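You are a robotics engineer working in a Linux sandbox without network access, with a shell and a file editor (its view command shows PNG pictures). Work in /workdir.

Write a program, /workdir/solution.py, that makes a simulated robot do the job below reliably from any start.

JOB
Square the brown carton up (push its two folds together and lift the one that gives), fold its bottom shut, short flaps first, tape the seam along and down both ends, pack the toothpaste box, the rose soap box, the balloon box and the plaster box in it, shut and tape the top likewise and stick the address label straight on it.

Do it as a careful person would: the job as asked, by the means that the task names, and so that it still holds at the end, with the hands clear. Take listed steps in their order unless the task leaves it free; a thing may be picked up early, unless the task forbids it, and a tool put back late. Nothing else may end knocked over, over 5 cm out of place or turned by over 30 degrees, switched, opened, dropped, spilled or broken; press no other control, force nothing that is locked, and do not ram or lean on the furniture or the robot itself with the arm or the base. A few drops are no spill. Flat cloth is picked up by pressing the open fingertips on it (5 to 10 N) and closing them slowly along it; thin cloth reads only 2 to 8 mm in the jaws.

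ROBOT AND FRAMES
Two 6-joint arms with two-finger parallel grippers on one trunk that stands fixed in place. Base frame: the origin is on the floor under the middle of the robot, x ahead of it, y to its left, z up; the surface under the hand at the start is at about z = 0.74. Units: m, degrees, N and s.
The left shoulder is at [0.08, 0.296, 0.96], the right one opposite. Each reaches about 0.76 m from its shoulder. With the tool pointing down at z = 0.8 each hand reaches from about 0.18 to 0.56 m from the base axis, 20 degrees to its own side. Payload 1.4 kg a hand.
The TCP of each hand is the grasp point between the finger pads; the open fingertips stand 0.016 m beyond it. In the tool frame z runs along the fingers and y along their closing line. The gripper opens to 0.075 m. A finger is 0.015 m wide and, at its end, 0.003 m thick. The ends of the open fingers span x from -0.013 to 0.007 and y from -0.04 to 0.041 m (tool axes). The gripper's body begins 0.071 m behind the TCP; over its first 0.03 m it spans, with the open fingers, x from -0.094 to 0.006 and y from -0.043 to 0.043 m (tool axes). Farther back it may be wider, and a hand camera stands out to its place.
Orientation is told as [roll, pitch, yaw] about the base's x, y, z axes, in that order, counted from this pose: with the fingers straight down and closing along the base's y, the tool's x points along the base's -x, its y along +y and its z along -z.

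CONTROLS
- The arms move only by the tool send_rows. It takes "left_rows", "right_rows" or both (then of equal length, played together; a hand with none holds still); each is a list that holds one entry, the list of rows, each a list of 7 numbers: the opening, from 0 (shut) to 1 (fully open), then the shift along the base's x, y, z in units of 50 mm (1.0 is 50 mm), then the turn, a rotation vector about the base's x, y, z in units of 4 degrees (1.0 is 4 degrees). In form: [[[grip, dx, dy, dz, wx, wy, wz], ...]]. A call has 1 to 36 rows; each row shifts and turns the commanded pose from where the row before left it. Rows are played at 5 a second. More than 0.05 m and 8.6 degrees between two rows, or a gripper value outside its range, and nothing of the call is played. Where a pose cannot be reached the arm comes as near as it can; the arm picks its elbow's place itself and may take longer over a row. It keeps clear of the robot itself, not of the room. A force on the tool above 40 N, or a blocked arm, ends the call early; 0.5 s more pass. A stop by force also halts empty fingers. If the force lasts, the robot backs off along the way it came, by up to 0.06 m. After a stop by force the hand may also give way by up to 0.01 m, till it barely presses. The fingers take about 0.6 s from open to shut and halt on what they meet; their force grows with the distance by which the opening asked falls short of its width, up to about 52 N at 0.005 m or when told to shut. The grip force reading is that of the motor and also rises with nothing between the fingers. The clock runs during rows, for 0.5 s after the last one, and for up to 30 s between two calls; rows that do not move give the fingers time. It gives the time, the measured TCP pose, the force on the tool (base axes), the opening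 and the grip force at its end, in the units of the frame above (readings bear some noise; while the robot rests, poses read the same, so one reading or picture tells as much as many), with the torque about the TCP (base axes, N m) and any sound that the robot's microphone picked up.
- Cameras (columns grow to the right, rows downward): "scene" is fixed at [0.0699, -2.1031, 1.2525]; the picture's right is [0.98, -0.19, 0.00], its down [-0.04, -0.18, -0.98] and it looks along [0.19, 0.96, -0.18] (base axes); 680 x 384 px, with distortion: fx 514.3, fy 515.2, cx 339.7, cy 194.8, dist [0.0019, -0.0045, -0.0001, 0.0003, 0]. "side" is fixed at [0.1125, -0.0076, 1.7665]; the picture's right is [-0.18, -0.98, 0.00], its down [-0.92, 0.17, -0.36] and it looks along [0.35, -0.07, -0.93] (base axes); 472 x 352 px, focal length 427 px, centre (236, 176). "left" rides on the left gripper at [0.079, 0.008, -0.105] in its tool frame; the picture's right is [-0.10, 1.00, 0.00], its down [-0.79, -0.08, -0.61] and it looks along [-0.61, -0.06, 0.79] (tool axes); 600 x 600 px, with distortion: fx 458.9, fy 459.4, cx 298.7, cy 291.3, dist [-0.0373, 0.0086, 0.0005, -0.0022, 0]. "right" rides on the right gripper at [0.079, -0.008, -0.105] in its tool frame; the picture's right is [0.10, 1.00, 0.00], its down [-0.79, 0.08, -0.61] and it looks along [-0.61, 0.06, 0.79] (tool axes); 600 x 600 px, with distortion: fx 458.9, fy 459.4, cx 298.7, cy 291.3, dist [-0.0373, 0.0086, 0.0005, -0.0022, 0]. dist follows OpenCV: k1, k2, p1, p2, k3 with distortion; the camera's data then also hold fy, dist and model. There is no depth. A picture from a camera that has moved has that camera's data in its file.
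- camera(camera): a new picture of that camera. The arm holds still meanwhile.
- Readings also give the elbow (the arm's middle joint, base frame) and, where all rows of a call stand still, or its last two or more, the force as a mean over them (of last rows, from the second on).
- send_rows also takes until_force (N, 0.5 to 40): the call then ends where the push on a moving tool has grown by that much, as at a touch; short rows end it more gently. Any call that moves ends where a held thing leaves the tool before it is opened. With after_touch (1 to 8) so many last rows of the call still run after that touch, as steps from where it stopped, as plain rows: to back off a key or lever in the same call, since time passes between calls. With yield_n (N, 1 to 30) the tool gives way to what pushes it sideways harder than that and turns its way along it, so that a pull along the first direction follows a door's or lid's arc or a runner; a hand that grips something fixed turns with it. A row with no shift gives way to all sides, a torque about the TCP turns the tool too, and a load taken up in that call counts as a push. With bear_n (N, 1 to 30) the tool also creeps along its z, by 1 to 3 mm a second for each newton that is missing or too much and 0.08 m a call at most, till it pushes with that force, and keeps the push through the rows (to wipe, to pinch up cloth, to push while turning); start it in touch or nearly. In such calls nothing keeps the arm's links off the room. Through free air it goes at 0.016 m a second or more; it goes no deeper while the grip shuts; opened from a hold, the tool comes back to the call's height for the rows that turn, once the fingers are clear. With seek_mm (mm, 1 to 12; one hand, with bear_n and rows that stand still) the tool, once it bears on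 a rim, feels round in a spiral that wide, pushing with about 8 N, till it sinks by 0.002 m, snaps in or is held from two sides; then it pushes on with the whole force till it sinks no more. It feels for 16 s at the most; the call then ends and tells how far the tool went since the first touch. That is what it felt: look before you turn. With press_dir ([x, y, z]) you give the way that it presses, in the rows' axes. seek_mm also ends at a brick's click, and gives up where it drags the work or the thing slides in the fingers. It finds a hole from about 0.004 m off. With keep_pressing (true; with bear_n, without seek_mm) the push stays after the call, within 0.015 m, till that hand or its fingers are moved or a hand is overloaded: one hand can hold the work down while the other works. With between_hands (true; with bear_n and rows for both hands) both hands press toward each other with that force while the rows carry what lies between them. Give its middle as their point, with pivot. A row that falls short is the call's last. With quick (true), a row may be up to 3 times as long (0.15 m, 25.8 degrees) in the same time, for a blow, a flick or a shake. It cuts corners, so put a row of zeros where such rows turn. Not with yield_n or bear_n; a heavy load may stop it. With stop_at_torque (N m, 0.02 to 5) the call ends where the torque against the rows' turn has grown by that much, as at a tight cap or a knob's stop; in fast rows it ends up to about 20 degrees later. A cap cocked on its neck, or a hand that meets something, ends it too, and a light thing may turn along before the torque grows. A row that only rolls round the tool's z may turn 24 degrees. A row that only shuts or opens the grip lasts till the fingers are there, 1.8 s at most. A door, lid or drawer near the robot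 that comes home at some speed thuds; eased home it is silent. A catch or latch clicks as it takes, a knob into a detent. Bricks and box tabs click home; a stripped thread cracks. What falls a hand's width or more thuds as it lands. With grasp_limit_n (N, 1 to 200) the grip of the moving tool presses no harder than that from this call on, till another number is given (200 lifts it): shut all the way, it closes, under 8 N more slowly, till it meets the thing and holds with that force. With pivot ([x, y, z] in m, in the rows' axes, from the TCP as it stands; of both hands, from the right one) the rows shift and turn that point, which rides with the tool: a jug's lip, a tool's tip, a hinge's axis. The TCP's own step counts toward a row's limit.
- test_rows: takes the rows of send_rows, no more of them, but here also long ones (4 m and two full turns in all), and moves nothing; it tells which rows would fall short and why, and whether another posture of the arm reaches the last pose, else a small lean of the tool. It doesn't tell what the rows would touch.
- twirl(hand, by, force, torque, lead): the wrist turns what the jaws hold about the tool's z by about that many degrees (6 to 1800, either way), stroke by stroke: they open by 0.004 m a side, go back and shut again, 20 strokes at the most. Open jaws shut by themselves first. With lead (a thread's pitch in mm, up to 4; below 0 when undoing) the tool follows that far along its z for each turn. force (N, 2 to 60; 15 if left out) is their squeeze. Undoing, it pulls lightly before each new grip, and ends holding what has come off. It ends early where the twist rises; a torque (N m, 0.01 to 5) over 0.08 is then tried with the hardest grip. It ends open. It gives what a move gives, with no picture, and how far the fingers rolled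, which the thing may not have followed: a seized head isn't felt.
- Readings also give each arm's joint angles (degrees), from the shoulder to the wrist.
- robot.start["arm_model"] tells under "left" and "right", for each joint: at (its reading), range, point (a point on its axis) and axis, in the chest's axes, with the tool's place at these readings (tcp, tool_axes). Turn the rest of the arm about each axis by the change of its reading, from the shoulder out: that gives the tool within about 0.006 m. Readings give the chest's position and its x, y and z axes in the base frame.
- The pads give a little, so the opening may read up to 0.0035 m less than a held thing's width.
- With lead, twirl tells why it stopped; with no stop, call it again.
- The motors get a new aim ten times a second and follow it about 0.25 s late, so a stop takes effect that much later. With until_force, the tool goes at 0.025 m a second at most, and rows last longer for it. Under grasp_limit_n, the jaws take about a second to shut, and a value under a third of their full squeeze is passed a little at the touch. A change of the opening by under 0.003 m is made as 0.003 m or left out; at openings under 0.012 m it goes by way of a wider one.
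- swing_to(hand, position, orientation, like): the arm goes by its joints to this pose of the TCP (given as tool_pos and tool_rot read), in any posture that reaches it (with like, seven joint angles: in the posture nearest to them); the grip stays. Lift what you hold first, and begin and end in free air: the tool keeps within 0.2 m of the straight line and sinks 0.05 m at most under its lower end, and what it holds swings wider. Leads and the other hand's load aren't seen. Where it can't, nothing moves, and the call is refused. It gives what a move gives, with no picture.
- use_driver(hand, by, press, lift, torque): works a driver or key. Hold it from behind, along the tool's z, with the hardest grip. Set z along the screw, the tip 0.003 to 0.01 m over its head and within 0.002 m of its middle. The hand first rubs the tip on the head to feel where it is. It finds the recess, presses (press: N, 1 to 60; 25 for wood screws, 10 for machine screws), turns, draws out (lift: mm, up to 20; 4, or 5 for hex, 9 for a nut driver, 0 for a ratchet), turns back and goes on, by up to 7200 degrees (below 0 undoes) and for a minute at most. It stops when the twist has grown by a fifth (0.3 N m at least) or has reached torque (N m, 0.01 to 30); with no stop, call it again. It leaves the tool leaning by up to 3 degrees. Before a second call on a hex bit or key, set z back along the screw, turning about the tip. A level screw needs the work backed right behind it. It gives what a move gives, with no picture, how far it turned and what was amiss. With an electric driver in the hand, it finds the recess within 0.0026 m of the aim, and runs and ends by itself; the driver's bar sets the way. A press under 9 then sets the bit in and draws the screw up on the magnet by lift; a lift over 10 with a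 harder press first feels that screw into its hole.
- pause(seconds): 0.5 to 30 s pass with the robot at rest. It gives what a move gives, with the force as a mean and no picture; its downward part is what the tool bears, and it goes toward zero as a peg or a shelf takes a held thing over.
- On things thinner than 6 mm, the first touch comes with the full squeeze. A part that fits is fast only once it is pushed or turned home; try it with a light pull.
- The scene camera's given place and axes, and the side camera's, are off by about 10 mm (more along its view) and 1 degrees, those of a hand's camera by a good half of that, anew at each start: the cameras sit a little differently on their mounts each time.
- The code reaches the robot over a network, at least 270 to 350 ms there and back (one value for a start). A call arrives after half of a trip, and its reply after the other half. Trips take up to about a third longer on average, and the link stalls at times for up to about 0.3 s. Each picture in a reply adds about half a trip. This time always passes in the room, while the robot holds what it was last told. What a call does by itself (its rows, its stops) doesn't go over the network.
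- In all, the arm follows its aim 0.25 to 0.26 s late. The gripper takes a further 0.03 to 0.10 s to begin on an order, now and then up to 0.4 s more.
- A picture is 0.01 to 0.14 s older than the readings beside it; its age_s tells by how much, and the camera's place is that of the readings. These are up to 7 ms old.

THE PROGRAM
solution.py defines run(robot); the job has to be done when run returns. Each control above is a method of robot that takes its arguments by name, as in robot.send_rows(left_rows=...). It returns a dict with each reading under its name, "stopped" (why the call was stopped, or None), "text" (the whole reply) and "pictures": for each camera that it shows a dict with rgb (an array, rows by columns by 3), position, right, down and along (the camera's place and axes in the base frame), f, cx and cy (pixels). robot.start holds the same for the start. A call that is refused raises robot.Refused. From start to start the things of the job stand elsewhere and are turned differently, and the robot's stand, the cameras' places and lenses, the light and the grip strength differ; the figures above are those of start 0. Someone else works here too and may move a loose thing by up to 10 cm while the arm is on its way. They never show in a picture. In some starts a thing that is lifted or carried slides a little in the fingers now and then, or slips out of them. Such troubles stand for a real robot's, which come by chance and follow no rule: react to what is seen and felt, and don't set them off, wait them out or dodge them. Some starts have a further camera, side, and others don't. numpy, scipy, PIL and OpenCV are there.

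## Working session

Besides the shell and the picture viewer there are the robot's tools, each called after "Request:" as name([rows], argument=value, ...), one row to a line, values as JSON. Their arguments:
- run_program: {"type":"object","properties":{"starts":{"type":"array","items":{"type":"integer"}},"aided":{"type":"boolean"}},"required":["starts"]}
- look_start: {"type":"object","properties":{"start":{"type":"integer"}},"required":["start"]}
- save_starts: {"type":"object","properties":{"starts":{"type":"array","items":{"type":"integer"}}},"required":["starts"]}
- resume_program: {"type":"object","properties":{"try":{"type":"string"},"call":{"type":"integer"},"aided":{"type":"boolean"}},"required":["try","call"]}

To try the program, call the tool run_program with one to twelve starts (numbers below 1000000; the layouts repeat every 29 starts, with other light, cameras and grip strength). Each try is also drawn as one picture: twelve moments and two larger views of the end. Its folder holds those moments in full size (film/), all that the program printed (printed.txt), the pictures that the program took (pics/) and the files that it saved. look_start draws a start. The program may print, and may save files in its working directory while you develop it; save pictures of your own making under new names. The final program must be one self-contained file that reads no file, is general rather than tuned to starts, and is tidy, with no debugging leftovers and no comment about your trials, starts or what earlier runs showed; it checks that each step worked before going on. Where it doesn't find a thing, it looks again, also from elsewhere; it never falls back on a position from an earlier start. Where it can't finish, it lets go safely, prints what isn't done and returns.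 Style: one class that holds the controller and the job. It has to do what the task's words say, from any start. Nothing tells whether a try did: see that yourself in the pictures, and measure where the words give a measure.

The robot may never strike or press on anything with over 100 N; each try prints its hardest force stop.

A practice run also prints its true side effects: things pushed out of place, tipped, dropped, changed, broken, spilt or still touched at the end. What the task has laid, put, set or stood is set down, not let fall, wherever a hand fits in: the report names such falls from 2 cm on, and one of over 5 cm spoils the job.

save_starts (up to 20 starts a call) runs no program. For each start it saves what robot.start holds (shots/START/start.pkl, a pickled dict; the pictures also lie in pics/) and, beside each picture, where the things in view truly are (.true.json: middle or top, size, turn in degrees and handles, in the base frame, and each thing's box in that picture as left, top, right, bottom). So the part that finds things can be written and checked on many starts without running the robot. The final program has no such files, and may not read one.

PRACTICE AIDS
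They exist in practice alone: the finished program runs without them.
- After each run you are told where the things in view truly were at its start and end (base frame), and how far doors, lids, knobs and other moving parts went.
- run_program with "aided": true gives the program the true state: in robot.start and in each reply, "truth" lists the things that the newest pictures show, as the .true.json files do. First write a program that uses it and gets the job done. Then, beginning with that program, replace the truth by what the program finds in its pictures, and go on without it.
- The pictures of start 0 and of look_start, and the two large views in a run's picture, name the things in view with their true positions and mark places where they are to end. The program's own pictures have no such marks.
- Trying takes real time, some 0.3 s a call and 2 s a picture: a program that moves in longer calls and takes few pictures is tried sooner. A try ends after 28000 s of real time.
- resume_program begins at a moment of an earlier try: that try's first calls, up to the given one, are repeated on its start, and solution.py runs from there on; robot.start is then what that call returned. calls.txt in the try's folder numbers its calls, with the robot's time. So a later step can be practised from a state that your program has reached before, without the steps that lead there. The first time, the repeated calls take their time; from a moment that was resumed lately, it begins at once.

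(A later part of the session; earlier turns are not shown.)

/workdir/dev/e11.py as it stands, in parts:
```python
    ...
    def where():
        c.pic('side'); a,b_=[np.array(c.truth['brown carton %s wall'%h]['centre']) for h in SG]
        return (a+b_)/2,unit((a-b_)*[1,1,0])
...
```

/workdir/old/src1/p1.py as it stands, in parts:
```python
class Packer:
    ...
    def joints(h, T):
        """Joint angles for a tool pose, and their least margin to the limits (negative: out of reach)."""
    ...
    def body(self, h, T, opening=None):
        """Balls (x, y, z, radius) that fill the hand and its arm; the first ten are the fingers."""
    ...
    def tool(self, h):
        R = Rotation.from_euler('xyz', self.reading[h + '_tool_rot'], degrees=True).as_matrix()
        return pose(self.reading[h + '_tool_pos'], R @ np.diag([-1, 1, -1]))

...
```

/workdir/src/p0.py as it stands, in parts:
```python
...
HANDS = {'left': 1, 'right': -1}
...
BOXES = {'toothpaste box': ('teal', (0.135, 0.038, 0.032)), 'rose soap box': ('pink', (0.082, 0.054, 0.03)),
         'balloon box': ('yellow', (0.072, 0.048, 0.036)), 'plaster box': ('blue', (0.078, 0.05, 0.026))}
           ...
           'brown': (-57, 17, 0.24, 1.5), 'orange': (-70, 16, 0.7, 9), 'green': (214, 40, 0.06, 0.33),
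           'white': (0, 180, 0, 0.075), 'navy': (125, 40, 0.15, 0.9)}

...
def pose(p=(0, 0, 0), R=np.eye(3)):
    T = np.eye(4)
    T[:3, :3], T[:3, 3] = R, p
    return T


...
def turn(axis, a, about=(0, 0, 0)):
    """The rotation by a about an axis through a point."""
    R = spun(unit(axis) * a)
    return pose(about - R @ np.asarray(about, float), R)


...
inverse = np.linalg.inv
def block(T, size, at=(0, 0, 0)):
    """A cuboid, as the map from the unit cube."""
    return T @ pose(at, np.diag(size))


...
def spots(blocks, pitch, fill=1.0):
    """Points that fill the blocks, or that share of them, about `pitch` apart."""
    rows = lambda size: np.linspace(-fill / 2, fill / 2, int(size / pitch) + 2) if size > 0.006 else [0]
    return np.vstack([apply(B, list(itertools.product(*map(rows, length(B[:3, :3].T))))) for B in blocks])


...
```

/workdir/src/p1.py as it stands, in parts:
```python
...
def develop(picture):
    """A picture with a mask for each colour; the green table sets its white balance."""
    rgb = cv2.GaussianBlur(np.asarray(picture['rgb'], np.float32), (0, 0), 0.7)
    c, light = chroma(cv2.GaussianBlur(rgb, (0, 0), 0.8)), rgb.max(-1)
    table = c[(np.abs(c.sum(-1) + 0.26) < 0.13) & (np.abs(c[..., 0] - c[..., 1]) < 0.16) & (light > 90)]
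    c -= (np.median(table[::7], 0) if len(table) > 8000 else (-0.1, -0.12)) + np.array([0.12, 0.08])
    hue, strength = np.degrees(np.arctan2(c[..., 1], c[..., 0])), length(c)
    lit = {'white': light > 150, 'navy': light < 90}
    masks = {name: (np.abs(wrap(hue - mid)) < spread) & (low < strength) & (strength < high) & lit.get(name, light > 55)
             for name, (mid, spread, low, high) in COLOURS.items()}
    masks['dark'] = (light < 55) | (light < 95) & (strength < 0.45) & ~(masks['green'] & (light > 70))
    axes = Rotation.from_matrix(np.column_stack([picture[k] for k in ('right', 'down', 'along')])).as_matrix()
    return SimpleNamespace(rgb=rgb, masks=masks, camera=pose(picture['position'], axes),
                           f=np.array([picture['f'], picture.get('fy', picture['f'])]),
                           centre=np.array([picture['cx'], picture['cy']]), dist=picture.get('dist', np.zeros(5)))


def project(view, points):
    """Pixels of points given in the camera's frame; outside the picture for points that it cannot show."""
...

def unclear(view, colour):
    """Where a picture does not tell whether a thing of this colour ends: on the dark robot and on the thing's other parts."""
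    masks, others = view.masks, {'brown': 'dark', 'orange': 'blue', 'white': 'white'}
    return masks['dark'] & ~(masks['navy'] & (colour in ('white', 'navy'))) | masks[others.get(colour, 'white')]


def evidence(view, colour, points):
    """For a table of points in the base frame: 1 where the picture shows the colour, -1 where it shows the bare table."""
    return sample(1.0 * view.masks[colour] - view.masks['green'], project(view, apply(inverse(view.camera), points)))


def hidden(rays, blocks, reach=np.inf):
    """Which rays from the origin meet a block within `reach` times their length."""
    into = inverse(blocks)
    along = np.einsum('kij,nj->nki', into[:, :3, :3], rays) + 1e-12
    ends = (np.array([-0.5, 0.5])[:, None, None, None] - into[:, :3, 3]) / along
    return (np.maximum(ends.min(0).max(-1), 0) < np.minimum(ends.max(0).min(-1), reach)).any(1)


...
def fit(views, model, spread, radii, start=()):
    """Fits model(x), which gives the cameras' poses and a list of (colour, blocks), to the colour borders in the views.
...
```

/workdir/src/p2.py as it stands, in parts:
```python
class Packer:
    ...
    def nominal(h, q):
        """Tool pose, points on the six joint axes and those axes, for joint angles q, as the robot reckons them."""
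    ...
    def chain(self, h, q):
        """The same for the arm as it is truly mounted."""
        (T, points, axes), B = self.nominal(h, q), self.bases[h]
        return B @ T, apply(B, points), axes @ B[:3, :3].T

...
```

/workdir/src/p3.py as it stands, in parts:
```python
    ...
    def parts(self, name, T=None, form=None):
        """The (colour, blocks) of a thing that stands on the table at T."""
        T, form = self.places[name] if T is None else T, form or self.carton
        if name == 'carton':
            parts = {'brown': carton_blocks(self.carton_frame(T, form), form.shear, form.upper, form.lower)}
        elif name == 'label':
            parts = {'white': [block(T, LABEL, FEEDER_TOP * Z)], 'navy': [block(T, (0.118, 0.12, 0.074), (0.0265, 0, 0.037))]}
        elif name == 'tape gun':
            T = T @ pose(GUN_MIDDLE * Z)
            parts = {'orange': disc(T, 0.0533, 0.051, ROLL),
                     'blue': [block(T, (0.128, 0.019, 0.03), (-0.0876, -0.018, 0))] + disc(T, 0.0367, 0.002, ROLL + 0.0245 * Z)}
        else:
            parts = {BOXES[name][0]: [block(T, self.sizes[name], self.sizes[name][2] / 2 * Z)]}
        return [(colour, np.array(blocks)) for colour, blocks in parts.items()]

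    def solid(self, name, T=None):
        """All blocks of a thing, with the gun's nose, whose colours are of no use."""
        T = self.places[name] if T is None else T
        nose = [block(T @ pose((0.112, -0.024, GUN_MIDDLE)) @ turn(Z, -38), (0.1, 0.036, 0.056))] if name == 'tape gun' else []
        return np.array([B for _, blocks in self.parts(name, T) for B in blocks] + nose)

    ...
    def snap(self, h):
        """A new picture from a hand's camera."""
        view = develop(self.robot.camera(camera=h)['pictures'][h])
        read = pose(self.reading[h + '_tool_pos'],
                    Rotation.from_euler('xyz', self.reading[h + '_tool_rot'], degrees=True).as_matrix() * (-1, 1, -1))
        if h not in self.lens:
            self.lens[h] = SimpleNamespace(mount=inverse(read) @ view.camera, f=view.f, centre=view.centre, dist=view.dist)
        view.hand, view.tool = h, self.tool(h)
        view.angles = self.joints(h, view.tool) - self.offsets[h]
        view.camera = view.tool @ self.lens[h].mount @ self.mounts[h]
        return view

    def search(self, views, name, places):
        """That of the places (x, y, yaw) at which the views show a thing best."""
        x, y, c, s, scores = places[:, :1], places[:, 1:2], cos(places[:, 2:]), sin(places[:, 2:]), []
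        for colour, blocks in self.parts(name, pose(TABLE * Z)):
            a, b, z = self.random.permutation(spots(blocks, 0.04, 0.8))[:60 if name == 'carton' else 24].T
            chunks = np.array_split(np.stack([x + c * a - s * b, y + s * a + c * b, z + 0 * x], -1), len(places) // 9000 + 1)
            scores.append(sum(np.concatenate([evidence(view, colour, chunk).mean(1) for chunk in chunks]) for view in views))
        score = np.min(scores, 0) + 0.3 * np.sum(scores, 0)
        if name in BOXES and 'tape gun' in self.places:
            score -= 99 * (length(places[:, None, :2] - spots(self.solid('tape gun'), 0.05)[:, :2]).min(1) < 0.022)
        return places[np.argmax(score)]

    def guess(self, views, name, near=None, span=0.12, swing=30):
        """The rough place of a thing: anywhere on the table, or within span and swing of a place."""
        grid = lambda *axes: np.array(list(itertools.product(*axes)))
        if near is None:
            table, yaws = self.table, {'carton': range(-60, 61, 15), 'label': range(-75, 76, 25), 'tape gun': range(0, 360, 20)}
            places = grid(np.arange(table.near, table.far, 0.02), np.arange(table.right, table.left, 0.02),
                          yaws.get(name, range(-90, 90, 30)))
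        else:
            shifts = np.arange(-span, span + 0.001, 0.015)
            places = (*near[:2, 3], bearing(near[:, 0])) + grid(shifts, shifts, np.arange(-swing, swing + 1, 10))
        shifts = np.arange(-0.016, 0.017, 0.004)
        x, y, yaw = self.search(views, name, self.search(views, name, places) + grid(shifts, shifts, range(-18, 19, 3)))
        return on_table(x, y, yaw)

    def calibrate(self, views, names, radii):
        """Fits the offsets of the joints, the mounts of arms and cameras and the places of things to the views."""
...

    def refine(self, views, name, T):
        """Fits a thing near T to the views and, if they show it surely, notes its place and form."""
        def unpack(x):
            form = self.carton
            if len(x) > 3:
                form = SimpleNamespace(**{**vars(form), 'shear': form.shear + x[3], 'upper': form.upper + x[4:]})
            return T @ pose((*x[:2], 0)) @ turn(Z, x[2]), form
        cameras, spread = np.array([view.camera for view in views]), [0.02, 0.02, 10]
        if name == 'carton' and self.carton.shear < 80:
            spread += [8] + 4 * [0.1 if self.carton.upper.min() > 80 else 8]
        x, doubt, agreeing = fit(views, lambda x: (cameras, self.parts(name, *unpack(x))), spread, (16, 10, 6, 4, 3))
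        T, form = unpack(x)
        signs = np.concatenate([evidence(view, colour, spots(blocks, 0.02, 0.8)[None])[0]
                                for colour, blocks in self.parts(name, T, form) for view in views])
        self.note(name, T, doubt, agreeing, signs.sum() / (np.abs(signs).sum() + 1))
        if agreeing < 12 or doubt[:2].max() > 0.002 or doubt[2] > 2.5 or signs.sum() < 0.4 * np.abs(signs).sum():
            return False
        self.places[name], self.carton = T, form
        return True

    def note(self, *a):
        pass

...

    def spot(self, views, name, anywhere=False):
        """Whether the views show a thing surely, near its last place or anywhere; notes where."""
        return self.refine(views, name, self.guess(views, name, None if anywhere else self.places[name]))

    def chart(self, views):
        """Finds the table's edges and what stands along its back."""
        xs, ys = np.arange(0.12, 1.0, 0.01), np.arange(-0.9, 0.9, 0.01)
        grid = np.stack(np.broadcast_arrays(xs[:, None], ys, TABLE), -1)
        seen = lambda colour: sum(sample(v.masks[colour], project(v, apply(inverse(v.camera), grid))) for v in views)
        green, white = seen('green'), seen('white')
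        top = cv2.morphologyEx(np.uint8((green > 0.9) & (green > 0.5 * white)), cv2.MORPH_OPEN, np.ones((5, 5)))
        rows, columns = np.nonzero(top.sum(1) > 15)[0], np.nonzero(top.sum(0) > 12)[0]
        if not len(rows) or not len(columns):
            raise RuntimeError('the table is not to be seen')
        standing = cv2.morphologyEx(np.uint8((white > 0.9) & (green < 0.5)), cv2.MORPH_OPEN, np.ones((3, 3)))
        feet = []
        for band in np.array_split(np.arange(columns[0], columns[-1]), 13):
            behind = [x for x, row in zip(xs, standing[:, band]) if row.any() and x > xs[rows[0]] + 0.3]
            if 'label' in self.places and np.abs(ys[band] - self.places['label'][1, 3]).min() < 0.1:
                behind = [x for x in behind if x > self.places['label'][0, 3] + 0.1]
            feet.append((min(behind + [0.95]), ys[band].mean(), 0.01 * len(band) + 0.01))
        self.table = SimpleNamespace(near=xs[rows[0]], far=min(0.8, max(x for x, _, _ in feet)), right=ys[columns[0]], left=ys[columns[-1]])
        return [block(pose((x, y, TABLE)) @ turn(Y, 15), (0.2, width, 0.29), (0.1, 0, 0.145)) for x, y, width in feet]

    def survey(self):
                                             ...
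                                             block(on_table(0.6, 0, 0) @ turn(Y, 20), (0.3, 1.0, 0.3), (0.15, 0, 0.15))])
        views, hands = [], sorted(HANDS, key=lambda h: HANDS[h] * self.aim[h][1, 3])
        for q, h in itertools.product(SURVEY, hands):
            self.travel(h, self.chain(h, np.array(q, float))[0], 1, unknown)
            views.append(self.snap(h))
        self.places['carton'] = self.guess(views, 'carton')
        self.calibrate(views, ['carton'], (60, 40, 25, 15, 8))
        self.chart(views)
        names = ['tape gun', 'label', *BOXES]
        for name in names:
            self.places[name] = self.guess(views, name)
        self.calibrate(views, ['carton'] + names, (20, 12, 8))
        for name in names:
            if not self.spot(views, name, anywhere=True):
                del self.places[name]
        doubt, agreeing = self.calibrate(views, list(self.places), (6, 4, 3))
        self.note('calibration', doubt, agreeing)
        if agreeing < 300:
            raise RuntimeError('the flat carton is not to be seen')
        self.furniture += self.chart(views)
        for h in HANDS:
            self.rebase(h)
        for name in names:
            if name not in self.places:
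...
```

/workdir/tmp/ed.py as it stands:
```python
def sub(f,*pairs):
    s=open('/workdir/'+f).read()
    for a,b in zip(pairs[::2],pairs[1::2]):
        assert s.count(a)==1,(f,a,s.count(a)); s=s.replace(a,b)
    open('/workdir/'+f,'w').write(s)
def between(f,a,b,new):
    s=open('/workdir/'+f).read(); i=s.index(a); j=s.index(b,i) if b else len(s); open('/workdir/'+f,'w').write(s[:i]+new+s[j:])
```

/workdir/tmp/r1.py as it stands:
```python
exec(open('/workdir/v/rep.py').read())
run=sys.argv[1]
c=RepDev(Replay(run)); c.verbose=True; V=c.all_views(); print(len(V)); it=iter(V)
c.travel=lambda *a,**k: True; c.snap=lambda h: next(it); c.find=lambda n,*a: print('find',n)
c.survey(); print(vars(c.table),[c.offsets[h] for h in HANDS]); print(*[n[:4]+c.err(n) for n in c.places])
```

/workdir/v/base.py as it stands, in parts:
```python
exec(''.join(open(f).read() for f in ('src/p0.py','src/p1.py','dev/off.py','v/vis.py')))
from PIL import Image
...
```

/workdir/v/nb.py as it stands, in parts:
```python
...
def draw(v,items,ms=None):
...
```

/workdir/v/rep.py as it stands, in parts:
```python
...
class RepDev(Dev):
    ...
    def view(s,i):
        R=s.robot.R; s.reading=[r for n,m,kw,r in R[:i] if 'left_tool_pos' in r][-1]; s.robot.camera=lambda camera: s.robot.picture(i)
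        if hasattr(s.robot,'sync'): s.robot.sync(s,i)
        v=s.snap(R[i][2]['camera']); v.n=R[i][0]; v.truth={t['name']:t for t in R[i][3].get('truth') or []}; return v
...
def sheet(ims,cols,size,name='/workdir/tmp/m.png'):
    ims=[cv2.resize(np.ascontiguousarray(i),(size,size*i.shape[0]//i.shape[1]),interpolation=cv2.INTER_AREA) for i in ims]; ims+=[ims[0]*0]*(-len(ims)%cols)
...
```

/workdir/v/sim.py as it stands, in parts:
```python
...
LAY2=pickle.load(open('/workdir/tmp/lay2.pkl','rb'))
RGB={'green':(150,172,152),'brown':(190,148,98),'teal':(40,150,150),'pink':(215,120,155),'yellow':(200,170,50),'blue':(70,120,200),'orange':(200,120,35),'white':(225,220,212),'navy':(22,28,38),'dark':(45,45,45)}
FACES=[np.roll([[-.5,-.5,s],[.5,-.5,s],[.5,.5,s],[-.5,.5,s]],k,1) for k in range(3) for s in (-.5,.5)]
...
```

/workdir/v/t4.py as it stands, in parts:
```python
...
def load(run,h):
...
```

```bash
cd /workdir && python3 - <<'EOF'
exec(open('/workdir/tmp/ed.py').read())
sub('src/p1.py','def hidden(','''def without(view, blocks):
    """A view in which these blocks count as dark, so that their colours are not taken for another thing's."""
    cover = np.zeros(view.rgb.shape[:2], np.uint8)
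    for B in inverse(view.camera) @ blocks:
        pixels = project(view, spots([B], 0.02))
        if (pixels > -99).any():
            cv2.fillConvexPoly(cover, cv2.convexHull(pixels[(pixels > -99).all(1)].astype(np.int32)), 1)
    cover = cv2.dilate(cover, np.ones((9, 9))) > 0
    masks = {name: mask | cover if name == 'dark' else mask & ~cover for name, mask in view.masks.items()}
    return SimpleNamespace(**{**vars(view), 'masks': masks})


def hidden(''')
between('src/p3.py',"        score = np.min(scores","    def guess","""        return places[np.argmax(np.min(scores, 0) + 0.3 * np.sum(scores, 0))]

""")
between('src/p3.py',"    def refine","    def note",'''    def refine(self, views, name, T):
        """Fits a thing near T to the views. Returns how many matches agree (none unless it is sure), its place and its form."""
        def unpack(x):
            form = self.carton
            if len(x) > 3:
                form = SimpleNamespace(**{**vars(form), 'shear': form.shear + x[3], 'upper': form.upper + x[4:]})
            return T @ pose((*x[:2], 0)) @ turn(Z, x[2]), form
        cameras, spread = np.array([view.camera for view in views]), [0.02, 0.02, 10]
        if name == 'carton' and self.carton.shear < 80:
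            spread += [8] + 4 * [0.1 if self.carton.upper.min() > 80 else 8]
        x, doubt, agreeing = fit(views, lambda x: (cameras, self.parts(name, *unpack(x))), spread, (16, 10, 6, 4, 3))
        signs = np.concatenate([evidence(view, colour, spots(blocks, 0.02, 0.8)[None])[0]
                                for colour, blocks in self.parts(name, *unpack(x)) for view in views])
        self.note(name, unpack(x)[0], doubt, agreeing, signs.sum() / (np.abs(signs).sum() + 1))
        sure = agreeing >= 15 and doubt[:2].max() < 0.002 and doubt[2] < 2.5 and signs.sum() > 0.2 * np.abs(signs).sum()
        return agreeing * sure, *unpack(x)

''')
between('src/p3.py',"    def spot(","    def chart",'''    def spot(self, views, name, anywhere=False):
        """Whether the views show a thing surely, near its last place or anywhere; notes where."""
        if name in BOXES and 'tape gun' in self.places:
            views = [without(view, self.solid('tape gun')) for view in views]
        T = self.guess(views, name, None if anywhere else self.places[name])
        agreeing, T, form = max((self.refine(views, name, T @ turn(Z, a)) for a in ((0, 45, 90, 135) if name in BOXES else (0,))),
                                key=lambda found: found[0])
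        if agreeing:
            self.places[name], self.carton = T, form
        return agreeing > 0

''')
between('src/p3.py',"        names = ['tape gun', 'label', *BOXES]","        doubt, agreeing = self.calibrate","""        self.places.update({name: self.guess(views, name) for name in ('tape gun', 'label')})
        self.calibrate(views, list(self.places), (20, 12, 8))
        names = ['tape gun', 'label', *BOXES]
        for name in names:
            if not self.spot(views, name, anywhere=True):
                self.places.pop(name, None)
""")
EOF
sed -i 's/c.verbose=True/c.verbose=len(sys.argv)>2/' tmp/r1.py; for k in 3 5 28; do ( time python3 tmp/r1.py 064_start$k ) 2>&1 | grep -v '^{\|^$\|user\|sys' | cut -c1-200; done; python3 tmp/r1.py 064_start28 v | grep rose
```

```text
25
Traceback (most recent call last):
  File "/workdir/tmp/r1.py", line 5, in <module>
    c.survey(); print(vars(c.table),[c.offsets[h] for h in HANDS]); print(*[n[:4]+c.err(n) for n in c.places])
    ~~~~~~~~^^
  File "<string>", line 760, in survey
  File "<string>", line 717, in spot
  File "<string>", line 242, in without
cv2.error: OpenCV(4.12.0) /io/opencv/modules/imgproc/src/drawing.cpp:2404: error: (-215:Assertion failed) points.checkVector(2, CV_32S) >= 0 in function 'fillConvexPoly'
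real	0m9.647s
20
Traceback (most recent call last):
  File "/workdir/tmp/r1.py", line 5, in <module>
    c.survey(); print(vars(c.table),[c.offsets[h] for h in HANDS]); print(*[n[:4]+c.err(n) for n in c.places])
    ~~~~~~~~^^
  File "<string>", line 760, in survey
  File "<string>", line 717, in spot
  File "<string>", line 242, in without
cv2.error: OpenCV(4.12.0) /io/opencv/modules/imgproc/src/drawing.cpp:2404: error: (-215:Assertion failed) points.checkVector(2, CV_32S) >= 0 in function 'fillConvexPoly'
real	0m9.154s
20
Traceback (most recent call last):
  File "/workdir/tmp/r1.py", line 5, in <module>
    c.survey(); print(vars(c.table),[c.offsets[h] for h in HANDS]); print(*[n[:4]+c.err(n) for n in c.places])
    ~~~~~~~~^^
  File "<string>", line 760, in survey
  File "<string>", line 717, in spot
  File "<string>", line 242, in without
cv2.error: OpenCV(4.12.0) /io/opencv/modules/imgproc/src/drawing.cpp:2404: error: (-215:Assertion failed) points.checkVector(2, CV_32S) >= 0 in function 'fillConvexPoly'
real	0m8.614sTraceback (most recent call last):
  File "/workdir/tmp/r1.py", line 5, in <module>
    c.survey(); print(vars(c.table),[c.offsets[h] for h in HANDS]); print(*[n[:4]+c.err(n) for n in c.places])
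    ~~~~~~~~^^
  File "<string>", line 760, in survey
  File "<string>", line 717, in spot
  File "<string>", line 242, in without
cv2.error: OpenCV(4.12.0) /io/opencv/modules/imgproc/src/drawing.cpp:2404: error: (-215:Assertion failed) points.checkVector(2, CV_32S) >= 0 in function 'fillConvexPoly'
```

```bash
cd /workdir && python3 - <<'EOF'
exec(open('/workdir/tmp/ed.py').read())
sub('src/p1.py',"""        if (pixels > -99).any():
            cv2.fillConvexPoly(cover, cv2.convexHull(pixels[(pixels > -99).all(1)].astype(np.int32)), 1)""",
"""        pixels = pixels[(pixels != -99).all(1)].astype(np.int32)
        if len(pixels):
            cv2.fillConvexPoly(cover, cv2.convexHull(pixels), 1)""")
EOF
for k in 3 5 28; do ( time python3 tmp/r1.py 064_start$k ) 2>&1 | grep -v '^{\|^$\|user\|sys' | cut -c1-200; done; python3 tmp/r1.py 064_start28 v | grep rose
```

```text
25
cart[ 8 -1]0.1 tape[ 9 -1]0.1 labe[7 0]0.0 toot[ 7 -1]-0.1 rose[7 0]-0.5 ball[8 0]0.2 plas[ 8 -2]0.4
real	0m13.684s
20
cart[ 5 -2]-0.0 tape[ 4 -2]-0.2 labe[ 146 -340]33.1 toot[5 0]-1.0 rose[ 4 -1]-1.8 ball[ 5 -1]0.4 plas[ 5 -4]-0.1
real	0m13.373s
20
cart[-2 -1]-0.1 tape[-4 -3]-0.2 labe[ 5 -4]3.0 toot[-1 -2]-0.6 rose[ 0 -3]-0.0 ball[ 1 -2]0.2 plas[-3 -2]-0.7
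real	0m10.572s
   rose soap box [543 448] 83 err [15 16]-87.7 sd 0.9 1.3 n 51 ev 0.59
   rose soap box [532 437] 119 err [4 5]-51.9 sd 1.0 1.7 n 48 ev 0.82
   rose soap box [527 428] 171 err [-1 -4]-0.0 sd 0.5 0.9 n 152 ev 1.00
   rose soap box [528 431] -161 err [ 0 -1]28.3 sd 1.1 2.9 n 50 ev 0.94
cart[-2 -1]-0.1 tape[-4 -3]-0.2 labe[ 5 -4]3.0 toot[-1 -2]-0.6 rose[ 0 -3]-0.0 ball[ 1 -2]0.2 plas[-3 -2]-0.7
```

```bash
cd /workdir && cat >> v/rep.py <<'EOF'
PAL={'green':(100,200,100),'white':(255,255,255),'dark':(0,0,0),'brown':(150,100,50),'orange':(255,128,0),'teal':(0,160,160),'pink':(255,100,180),'yellow':(255,255,0),'blue':(0,0,255),'navy':(200,0,200)}
def classes(v):
    im=np.full(v.rgb.shape,128,np.uint8)
    for k,col in PAL.items(): im[v.masks[k]]=col
    return im[::-1,::-1]
EOF
cat > tmp/r9.py <<'EOF'
exec(open('/workdir/v/rep.py').read())
OUT=pickle.load(open('tmp/ref064.pkl','rb')); c=Packer(FakeRobot); L=[]
for k,ids in ((5,(3,9,11,13)),(28,(3,9,11,13))):
    V,P,_,_=OUT[k]
    for i in ids: L+=[draw(V[i],[]),classes(V[i])]
sheet(L,4,330)
EOF
python3 tmp/r9.py
```

```text
(no output)
```

View /workdir/tmp/m.png

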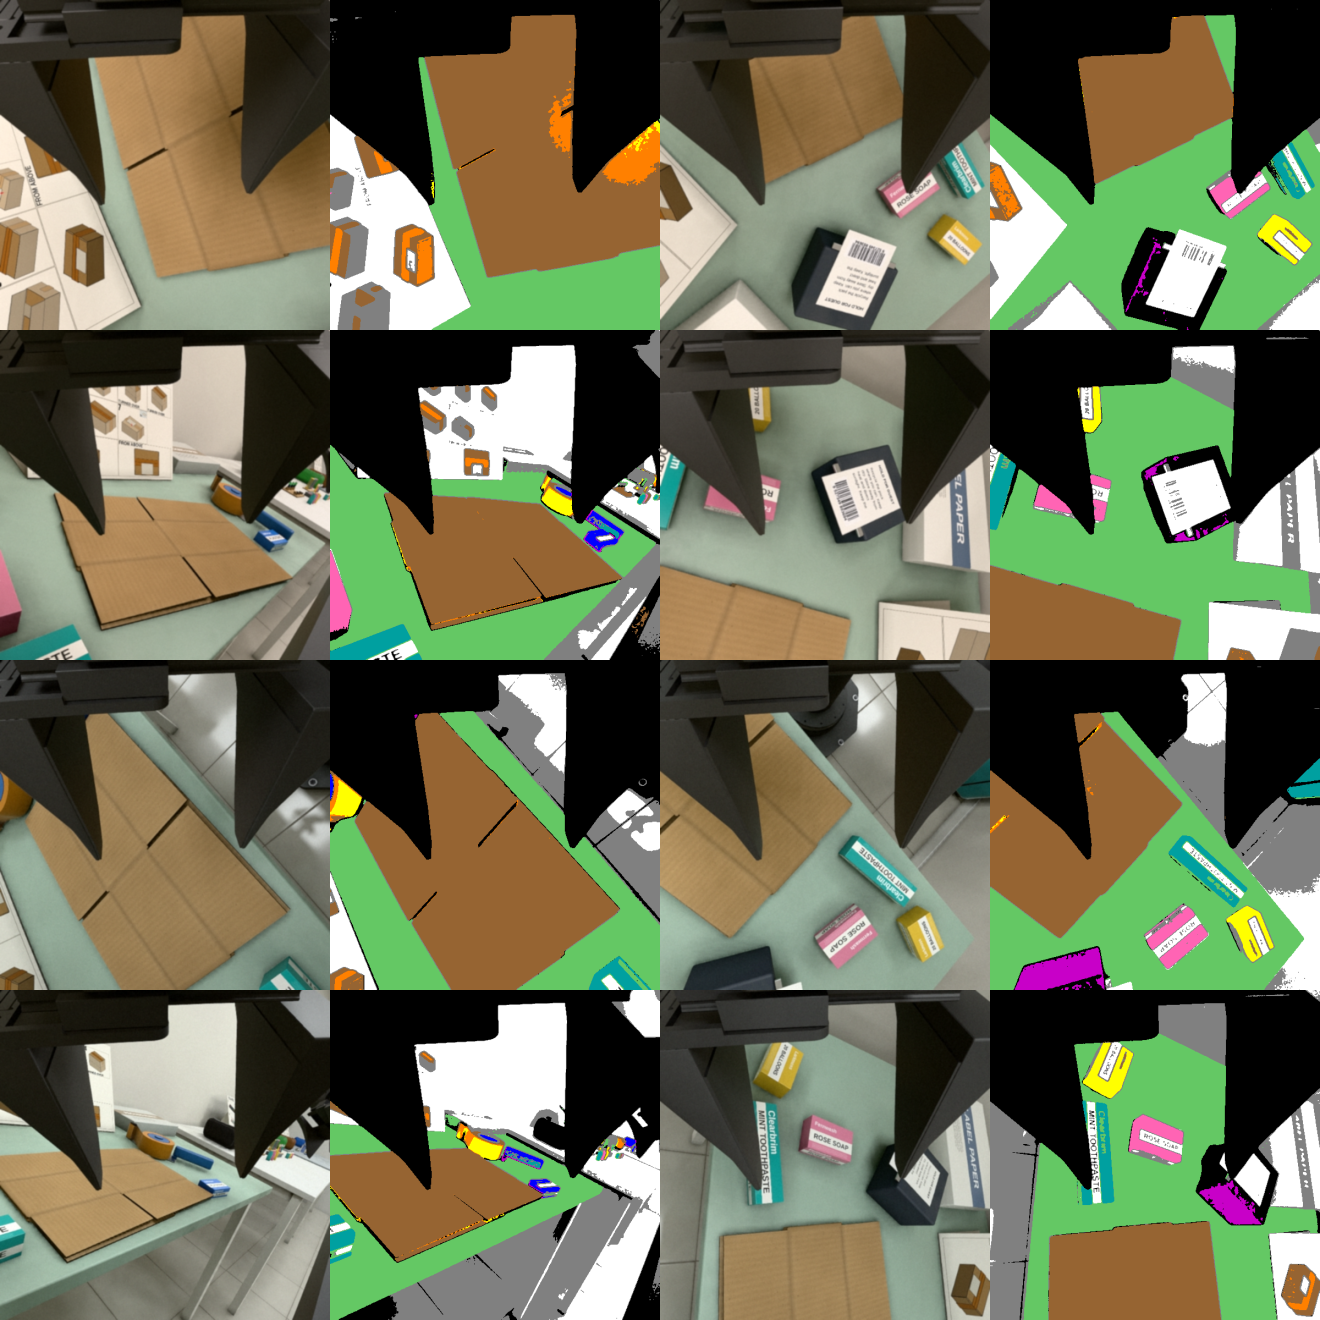

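```bash
cd /workdir && python3 - <<'EOF'
exec(open('/workdir/tmp/ed.py').read())
sub('src/p0.py',", 'navy': (125, 40, 0.15, 0.9)}","}")
sub('src/p1.py',"    lit = {'white': light > 150, 'navy': light < 90}\n","","& lit.get(name, light > 55)\n             for","\n             & (light > (150 if name == 'white' else 55)) for")
between('src/p1.py',"def unclear","def evidence",'''def unclear(view, colour):
    """Where a picture does not tell whether a thing of this colour ends: on the dark robot and on the thing's other parts."""
    masks, others = view.masks, {'brown': 'dark', 'orange': 'blue', 'white': 'robot'}
    return masks['robot' if colour in ('white', 'black') else 'dark'] | masks[others.get(colour, 'white')]


''')
between('src/p1.py',"def without","def hidden",'''def covered(view, blocks):
    """The part of a picture that these blocks take up, generously."""
    cover = np.zeros(view.rgb.shape[:2], np.uint8)
    for B in inverse(view.camera) @ blocks:
        pixels = project(view, spots([B], 0.02))
        pixels = pixels[(pixels != -99).all(1)].astype(np.int32)
        if len(pixels):
            cv2.fillConvexPoly(cover, cv2.convexHull(pixels), 1)
    return cv2.dilate(cover, np.ones((9, 9))) > 0


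def without(view, blocks):
    """A view in which these blocks count as dark, so that their colours are not taken for another thing's."""
    cover = covered(view, blocks)
    masks = {name: mask | cover if name == 'dark' else mask & ~cover for name, mask in view.masks.items()}
    return SimpleNamespace(**{**vars(view), 'masks': masks})


''')
sub('src/p3.py',"'navy': [block","'black': [block","""        view.camera = view.tool @ self.lens[h].mount @ self.mounts[h]
""","""        view.camera = view.tool @ self.lens[h].mount @ self.mounts[h]
        balls = np.vstack([self.body(k, self.joints(k, self.tool(k)))[:-5 if k == h else None] for k in HANDS])
        arms = covered(view, np.array([block(pose(ball[:3], view.tool[:3, :3]), 3 * [2 * ball[3] + 0.008]) for ball in balls]))
        view.masks.update(robot=view.masks['dark'] & arms, black=view.masks['dark'] & ~arms)
""")
EOF
sed -i "s/'navy':(200,0,200)/'black':(200,0,200)/" v/rep.py; sed -i "s/'navy':(22/'black':(22/" v/sim.py
python3 tmp/r2.py >/dev/null; sed -i 's/((5,(3,9,11,13)),(28,(3,9,11,13)))/((5,(9,13)),(28,(9,13)))/' tmp/r9.py; python3 tmp/r9.py;  for k in 3 5 28; do ( time python3 tmp/r1.py 064_start$k v ) 2>&1 | grep 'label\|^cart\|real\|Err\|find' | cut -c1-200; done
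```

```text
   label [542 240] -0 err [7 0]-0.1 sd 0.2 0.2 n 649 ev 1.00
cart[8 0]0.1 tape[9 0]0.2 labe[7 0]-0.1 toot[ 7 -1]-0.1 rose[7 0]-0.4 ball[8 0]0.4 plas[ 8 -2]0.5
real	0m11.512s
   label [528 410] 28 err [ 5 -3]-0.5 sd 0.3 0.4 n 263 ev 1.00
cart[ 5 -2]-0.1 tape[ 4 -2]-0.3 labe[ 5 -2]0.1 toot[ 5 -1]-0.6 rose[ 5 -1]-1.0 ball[ 6 -1]0.2 plas[ 5 -4]-0.1
real	0m11.509s
   label [673 389] -34 err [-1 -3]-0.3 sd 0.5 0.5 n 336 ev 0.99
cart[-2 -1]-0.1 tape[-4 -3]-0.2 labe[-1 -2]-0.5 toot[-1 -1]-0.6 rose[ 0 -3]-0.1 ball[ 1 -2]0.1 plas[-4 -2]-0.6
real	0m10.462s
```

View /workdir/tmp/m.png

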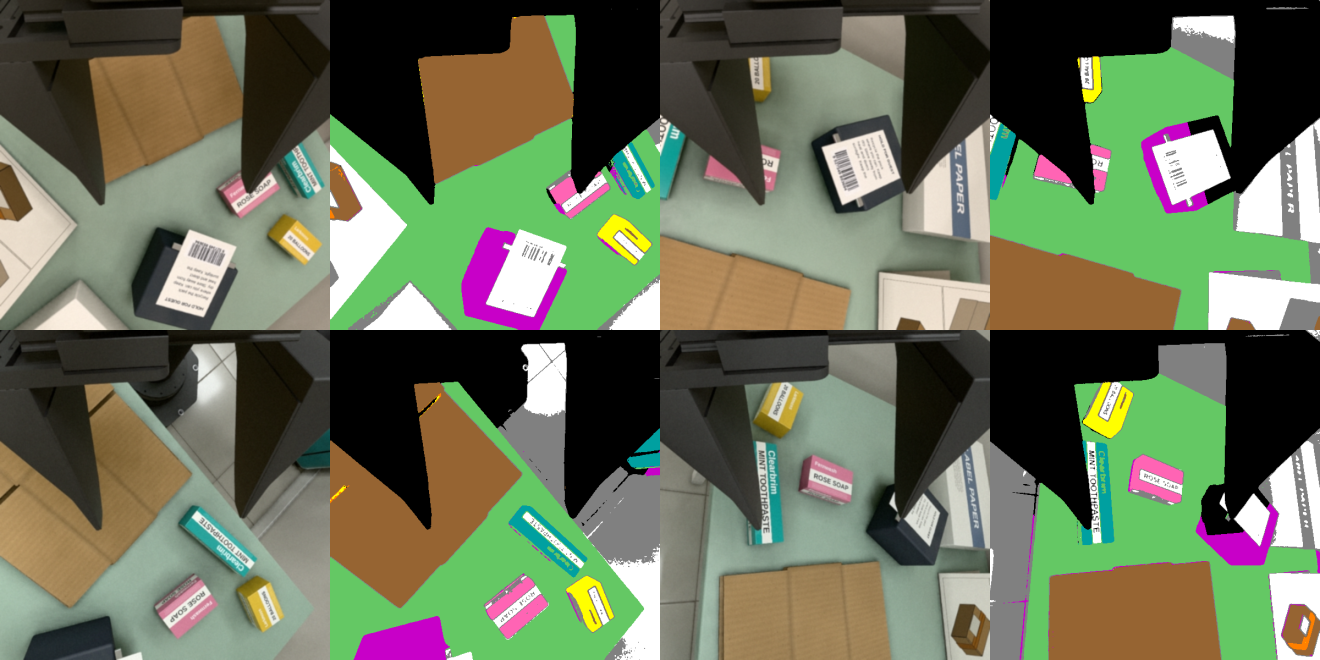

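```bash
cd /workdir
cat dev/st.py dev/e12.py
```

```text
def square(c,robot,top=141):
    c.pic('side')
    t=c.truth['brown carton inside']; u=hv(t['yaw']+180); v=np.cross(u,ez)
    O=np.array(t['top'])+0.045*v; O[2]=0.74
    P=lambda U,V,Z: O+U*u+V*v+Z*ez
    yaw=t['yaw']+90
    def tip(h,p,R,F=0,D=0):
        a,b=loaded(h,p-0.016*R[:,2],R,F*u*(1 if h=='right' else -1)-D*ez,p); return a,b,0
    def zt(h): p,R=c.pose(h); return (p+0.016*R[:,2])[2]-0.74
    RL=lambda r: about(v,-r)@rot(0,-15,yaw); RR=lambda r: about(v,r)@rot(0,-15,yaw)
    rl,rr=20,2
    c.swing(left=tip('left',P(0.135,-0.01,0.10),RL(rl)),right=tip('right',P(-0.305,-0.01,0.10),RR(rr)))
    c.go(left=tip('left',P(0.135,-0.01,0.015),RL(rl)),right=tip('right',P(-0.305,-0.01,0.015),RR(rr)))
    c.go(left=tip('left',P(0.135,-0.01,-0.01),RL(rl)),until_force=5,v=0.003); zl=zt('left')
    c.go(right=tip('right',P(-0.305,-0.01,-0.01),RR(rr)),until_force=5,v=0.003); zr=zt('right'); print(zl,zr)
    c.go(left=tip('left',P(0.126,-0.01,zl),RL(rl),0,0),right=tip('right',P(-0.296,-0.01,zr),RR(rr),0,0),v=0.01)
    def fold(th,sh,F,D=0):
        r=np.radians(th); a=np.interp(th,[0,85,108],[12,18,42]); d=np.interp(th,[0,45,108,150],[.008,.015,.015,.004])
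        return tip('right',P(-0.123-0.17*np.cos(r)-.0035*np.sin(r)-sh-d*np.sin(np.radians(a)),-0.01,zr+.002+0.17*np.sin(r)-d*np.cos(np.radians(a))),RR(14-a),F,D)
    for F in (8,18):
        c.go(left=tip('left',P(0.123,-0.01,zl),RL(rl),F,4),right=tip('right',P(-0.293,-0.01,zr),RR(rr),F,0),v=0.008,w=3,tag=f'F{F}')
    for th,F in ((6,18),(12,16),(20,13),(30,9),(45,6),(60,4),(72,3)):
        c.go(left=tip('left',P(0.123,-0.01,zl),RL(rl),F,3),right=fold(th,0,F,F*np.sin(np.radians(th))*.4),v=0.008,w=3,tag=f'th{th}'); c.tr('right wall','inside')
    lean=lambda th,sh,roll: tip('left',P(0.126-sh-.03/np.tan(np.radians(th)),-0.01,zl+.03),RL(roll),2)
    c.go(left=lean(72,0,rl),v=.005); c.tr('right wall','inside')
    for th,sh,roll in ((75,.05,22),(85,.1,32),(95,.13,40),(108,.14,48)):
        c.go(left=lean(th,sh,roll),right=fold(th,sh,2,1),v=0.008,w=3,tag=f'th{th}'); c.tr('right wall','inside')
    c.pic('side')
    c.go(left=[tip('left',P(0.05,-0.01,zl+0.07),RL(48)),tip('left',P(0.16,-0.01,0.15),RL(20))]); c.tr('right wall','inside')
    for th in (120,132,top):
        c.go(right=fold(th,sh,0,2),v=0.008,w=3,tag=f'th{th}'); c.tr('right wall','inside')
    c.pic('side')
    c.go(right=[fold(th,sh,0) for th in (120,100,80)],v=0.01); c.tr('right wall','inside')
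    c.go(right=tip('right',P(-0.3,-0.01,0.23),RR(0))); c.pic('side'); c.tr('right wall','inside')
SG={'left':1,'right':-1}
def squeeze(h,C,u,th,be,gap,F=0,lift=0):
    """hand pose with the open tips on the end wall; C = point between the hands"""
    f=np.cross(u,ez); t=np.radians(th); b=np.radians(be); e=f*np.cos(t)-ez*np.sin(t); out=u*SG[h]
    z=e*np.cos(b)-out*np.sin(b); R=frame(z,x=-e*np.sin(b)-out*np.cos(b)); p=C+out*(.1235+gap)+.005*R[:,0]*-1
    return (*loaded(h,p-0.016*z,R,-out*F+ez*lift,p),.72)
def both(f): return {h:f(h) for h in SG}
def turn(c,C0,u0,C1,u1,far,low,off=(.02,.025),F=13):
    """quarter turn: the near face comes up. C0, C1: wall centre before and after; far, low: extent of the carton"""
    f0=np.cross(u0,ez); f1=np.cross(u1,ez)
    def way(th,b0,b1):
        out=[]
        for k,lift in [(0,0),(0,.015)]+[(k,.02) for k in (.1,.2,.35,.5,.65,.8,.9)]+[(1,.008),(1,0)]:
            u=unit(u0+(u1-u0)*k); f=np.cross(u,ez); co,si=np.cos(k*np.pi/2),np.sin(k*np.pi/2)
            p=C0+(C1-C0)*k; p[2]=.74+far*si+low*co+lift
            out.append((p-off[0]*(f*co-ez*si)+off[1]*(ez*co+f*si),u,th+90*k,b0+(b1-b0)*k))
        return out
    m,th,b0,b1=max((min(ik(h,*squeeze(h,*w,g,f)[:2])[1] for h in SG for w,g,f in [(w,0,F) for w in W]+[(W[0],.025,0),(W[-1],.02,0)])-.05*(b0+b1),th,b0,b1) for th in range(8,33,4) for b0 in (35,50) for b1 in (35,50) for W in [way(th,b0,b1)])
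    print('turn',m+.05*(b0+b1),th,b0,b1); W=way(th,b0,b1)
    c.swing(**both(lambda h: squeeze(h,W[0][0]+.08*ez,*W[0][1:],.04)))
    c.go(**both(lambda h: squeeze(h,*W[0],.025)))
    c.go(**both(lambda h: [squeeze(h,*W[0],0),squeeze(h,*W[0],0,F)]),v=.008); c.tr('right wall','left wall')
    c.go(**both(lambda h: [squeeze(h,*w,0,F,.5) for w in W[1:6]]),v=.015,w=5); c.pic('side'); c.tr('right wall','left wall','inside')
    c.go(**both(lambda h: [squeeze(h,*w,0,F,.5) for w in W[6:-1]]),v=.015,w=5); c.pic('side'); c.tr('right wall','left wall','inside')
    c.go(**both(lambda h: squeeze(h,*W[-1],0,F)),v=.004); c.tr('right wall','left wall','inside')
    c.go(**both(lambda h: [squeeze(h,*W[-1],0),squeeze(h,*W[-1],.02)]),v=.008)
    c.go(**both(lambda h: squeeze(h,W[-1][0]+.08*ez,u1,th+65,b1,.06))); c.pic('side'); c.tr('carton')
def tipup(c,E0,yaw0,E1,yaw1,L,psi=30,th0=20,grip=15):
    def hand(E,yaw,ph,th,d=.06):
        u=level(yaw); f=np.cross(u,Z)
        a=f*cos(ph)-Z*sin(ph); n=Z*cos(ph)+f*sin(ph); e=f*cos(th)-Z*sin(th)
        return aimed(E-L*a+.174*n-d*e,e*cos(psi)+u*sin(psi),y=-np.cross(e,u))
    T=hand(E0,yaw0,0,th0); T[:3,3]=hand(E0,yaw0,0,0)[:3,3]; back=pose(-.05*np.cross(level(yaw0),Z)+.01*Z)@T
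    c.swing(right=(pose(.08*Z)@back,1)); c.move(right=[back,T],speed=.015); print(c.at('right'),mm(T[:3,3]))
    c.set_jaws('right',0,grasp_limit_n=grip); c.pic('side'); print('pinch',c.at('right'),c.brief('flap','wall'))
    def at(ph):
        k=np.clip((ph-5)/45,0,1); return hand(E0+(E1-E0)*k,yaw0+(yaw1-yaw0)*k,ph,min(85,max(th0,ph+20)))
    for a in ((5,10,20,30),(40,50),(60,70),(80,90)):
        c.move(right=[at(ph) for ph in a],speed=.015,spin=5); c.pic('side'); print(a[-1],c.at('right'),c.truth['brown carton right wall']['axis'],c.brief('flap','right wall'))
    c.set_jaws('right',.5); c.move(right=at(90)@pose(-.07*Z)); c.pic('side'); print(c.brief('carton'))
def run(robot):
    c=Dev(robot); C,u=c.walls(); C[2]=.74
    tipup(c,C+.135*np.cross(u,Z),bearing(u),np.array([.42-.088,-.05,.74]),90,.186)
```

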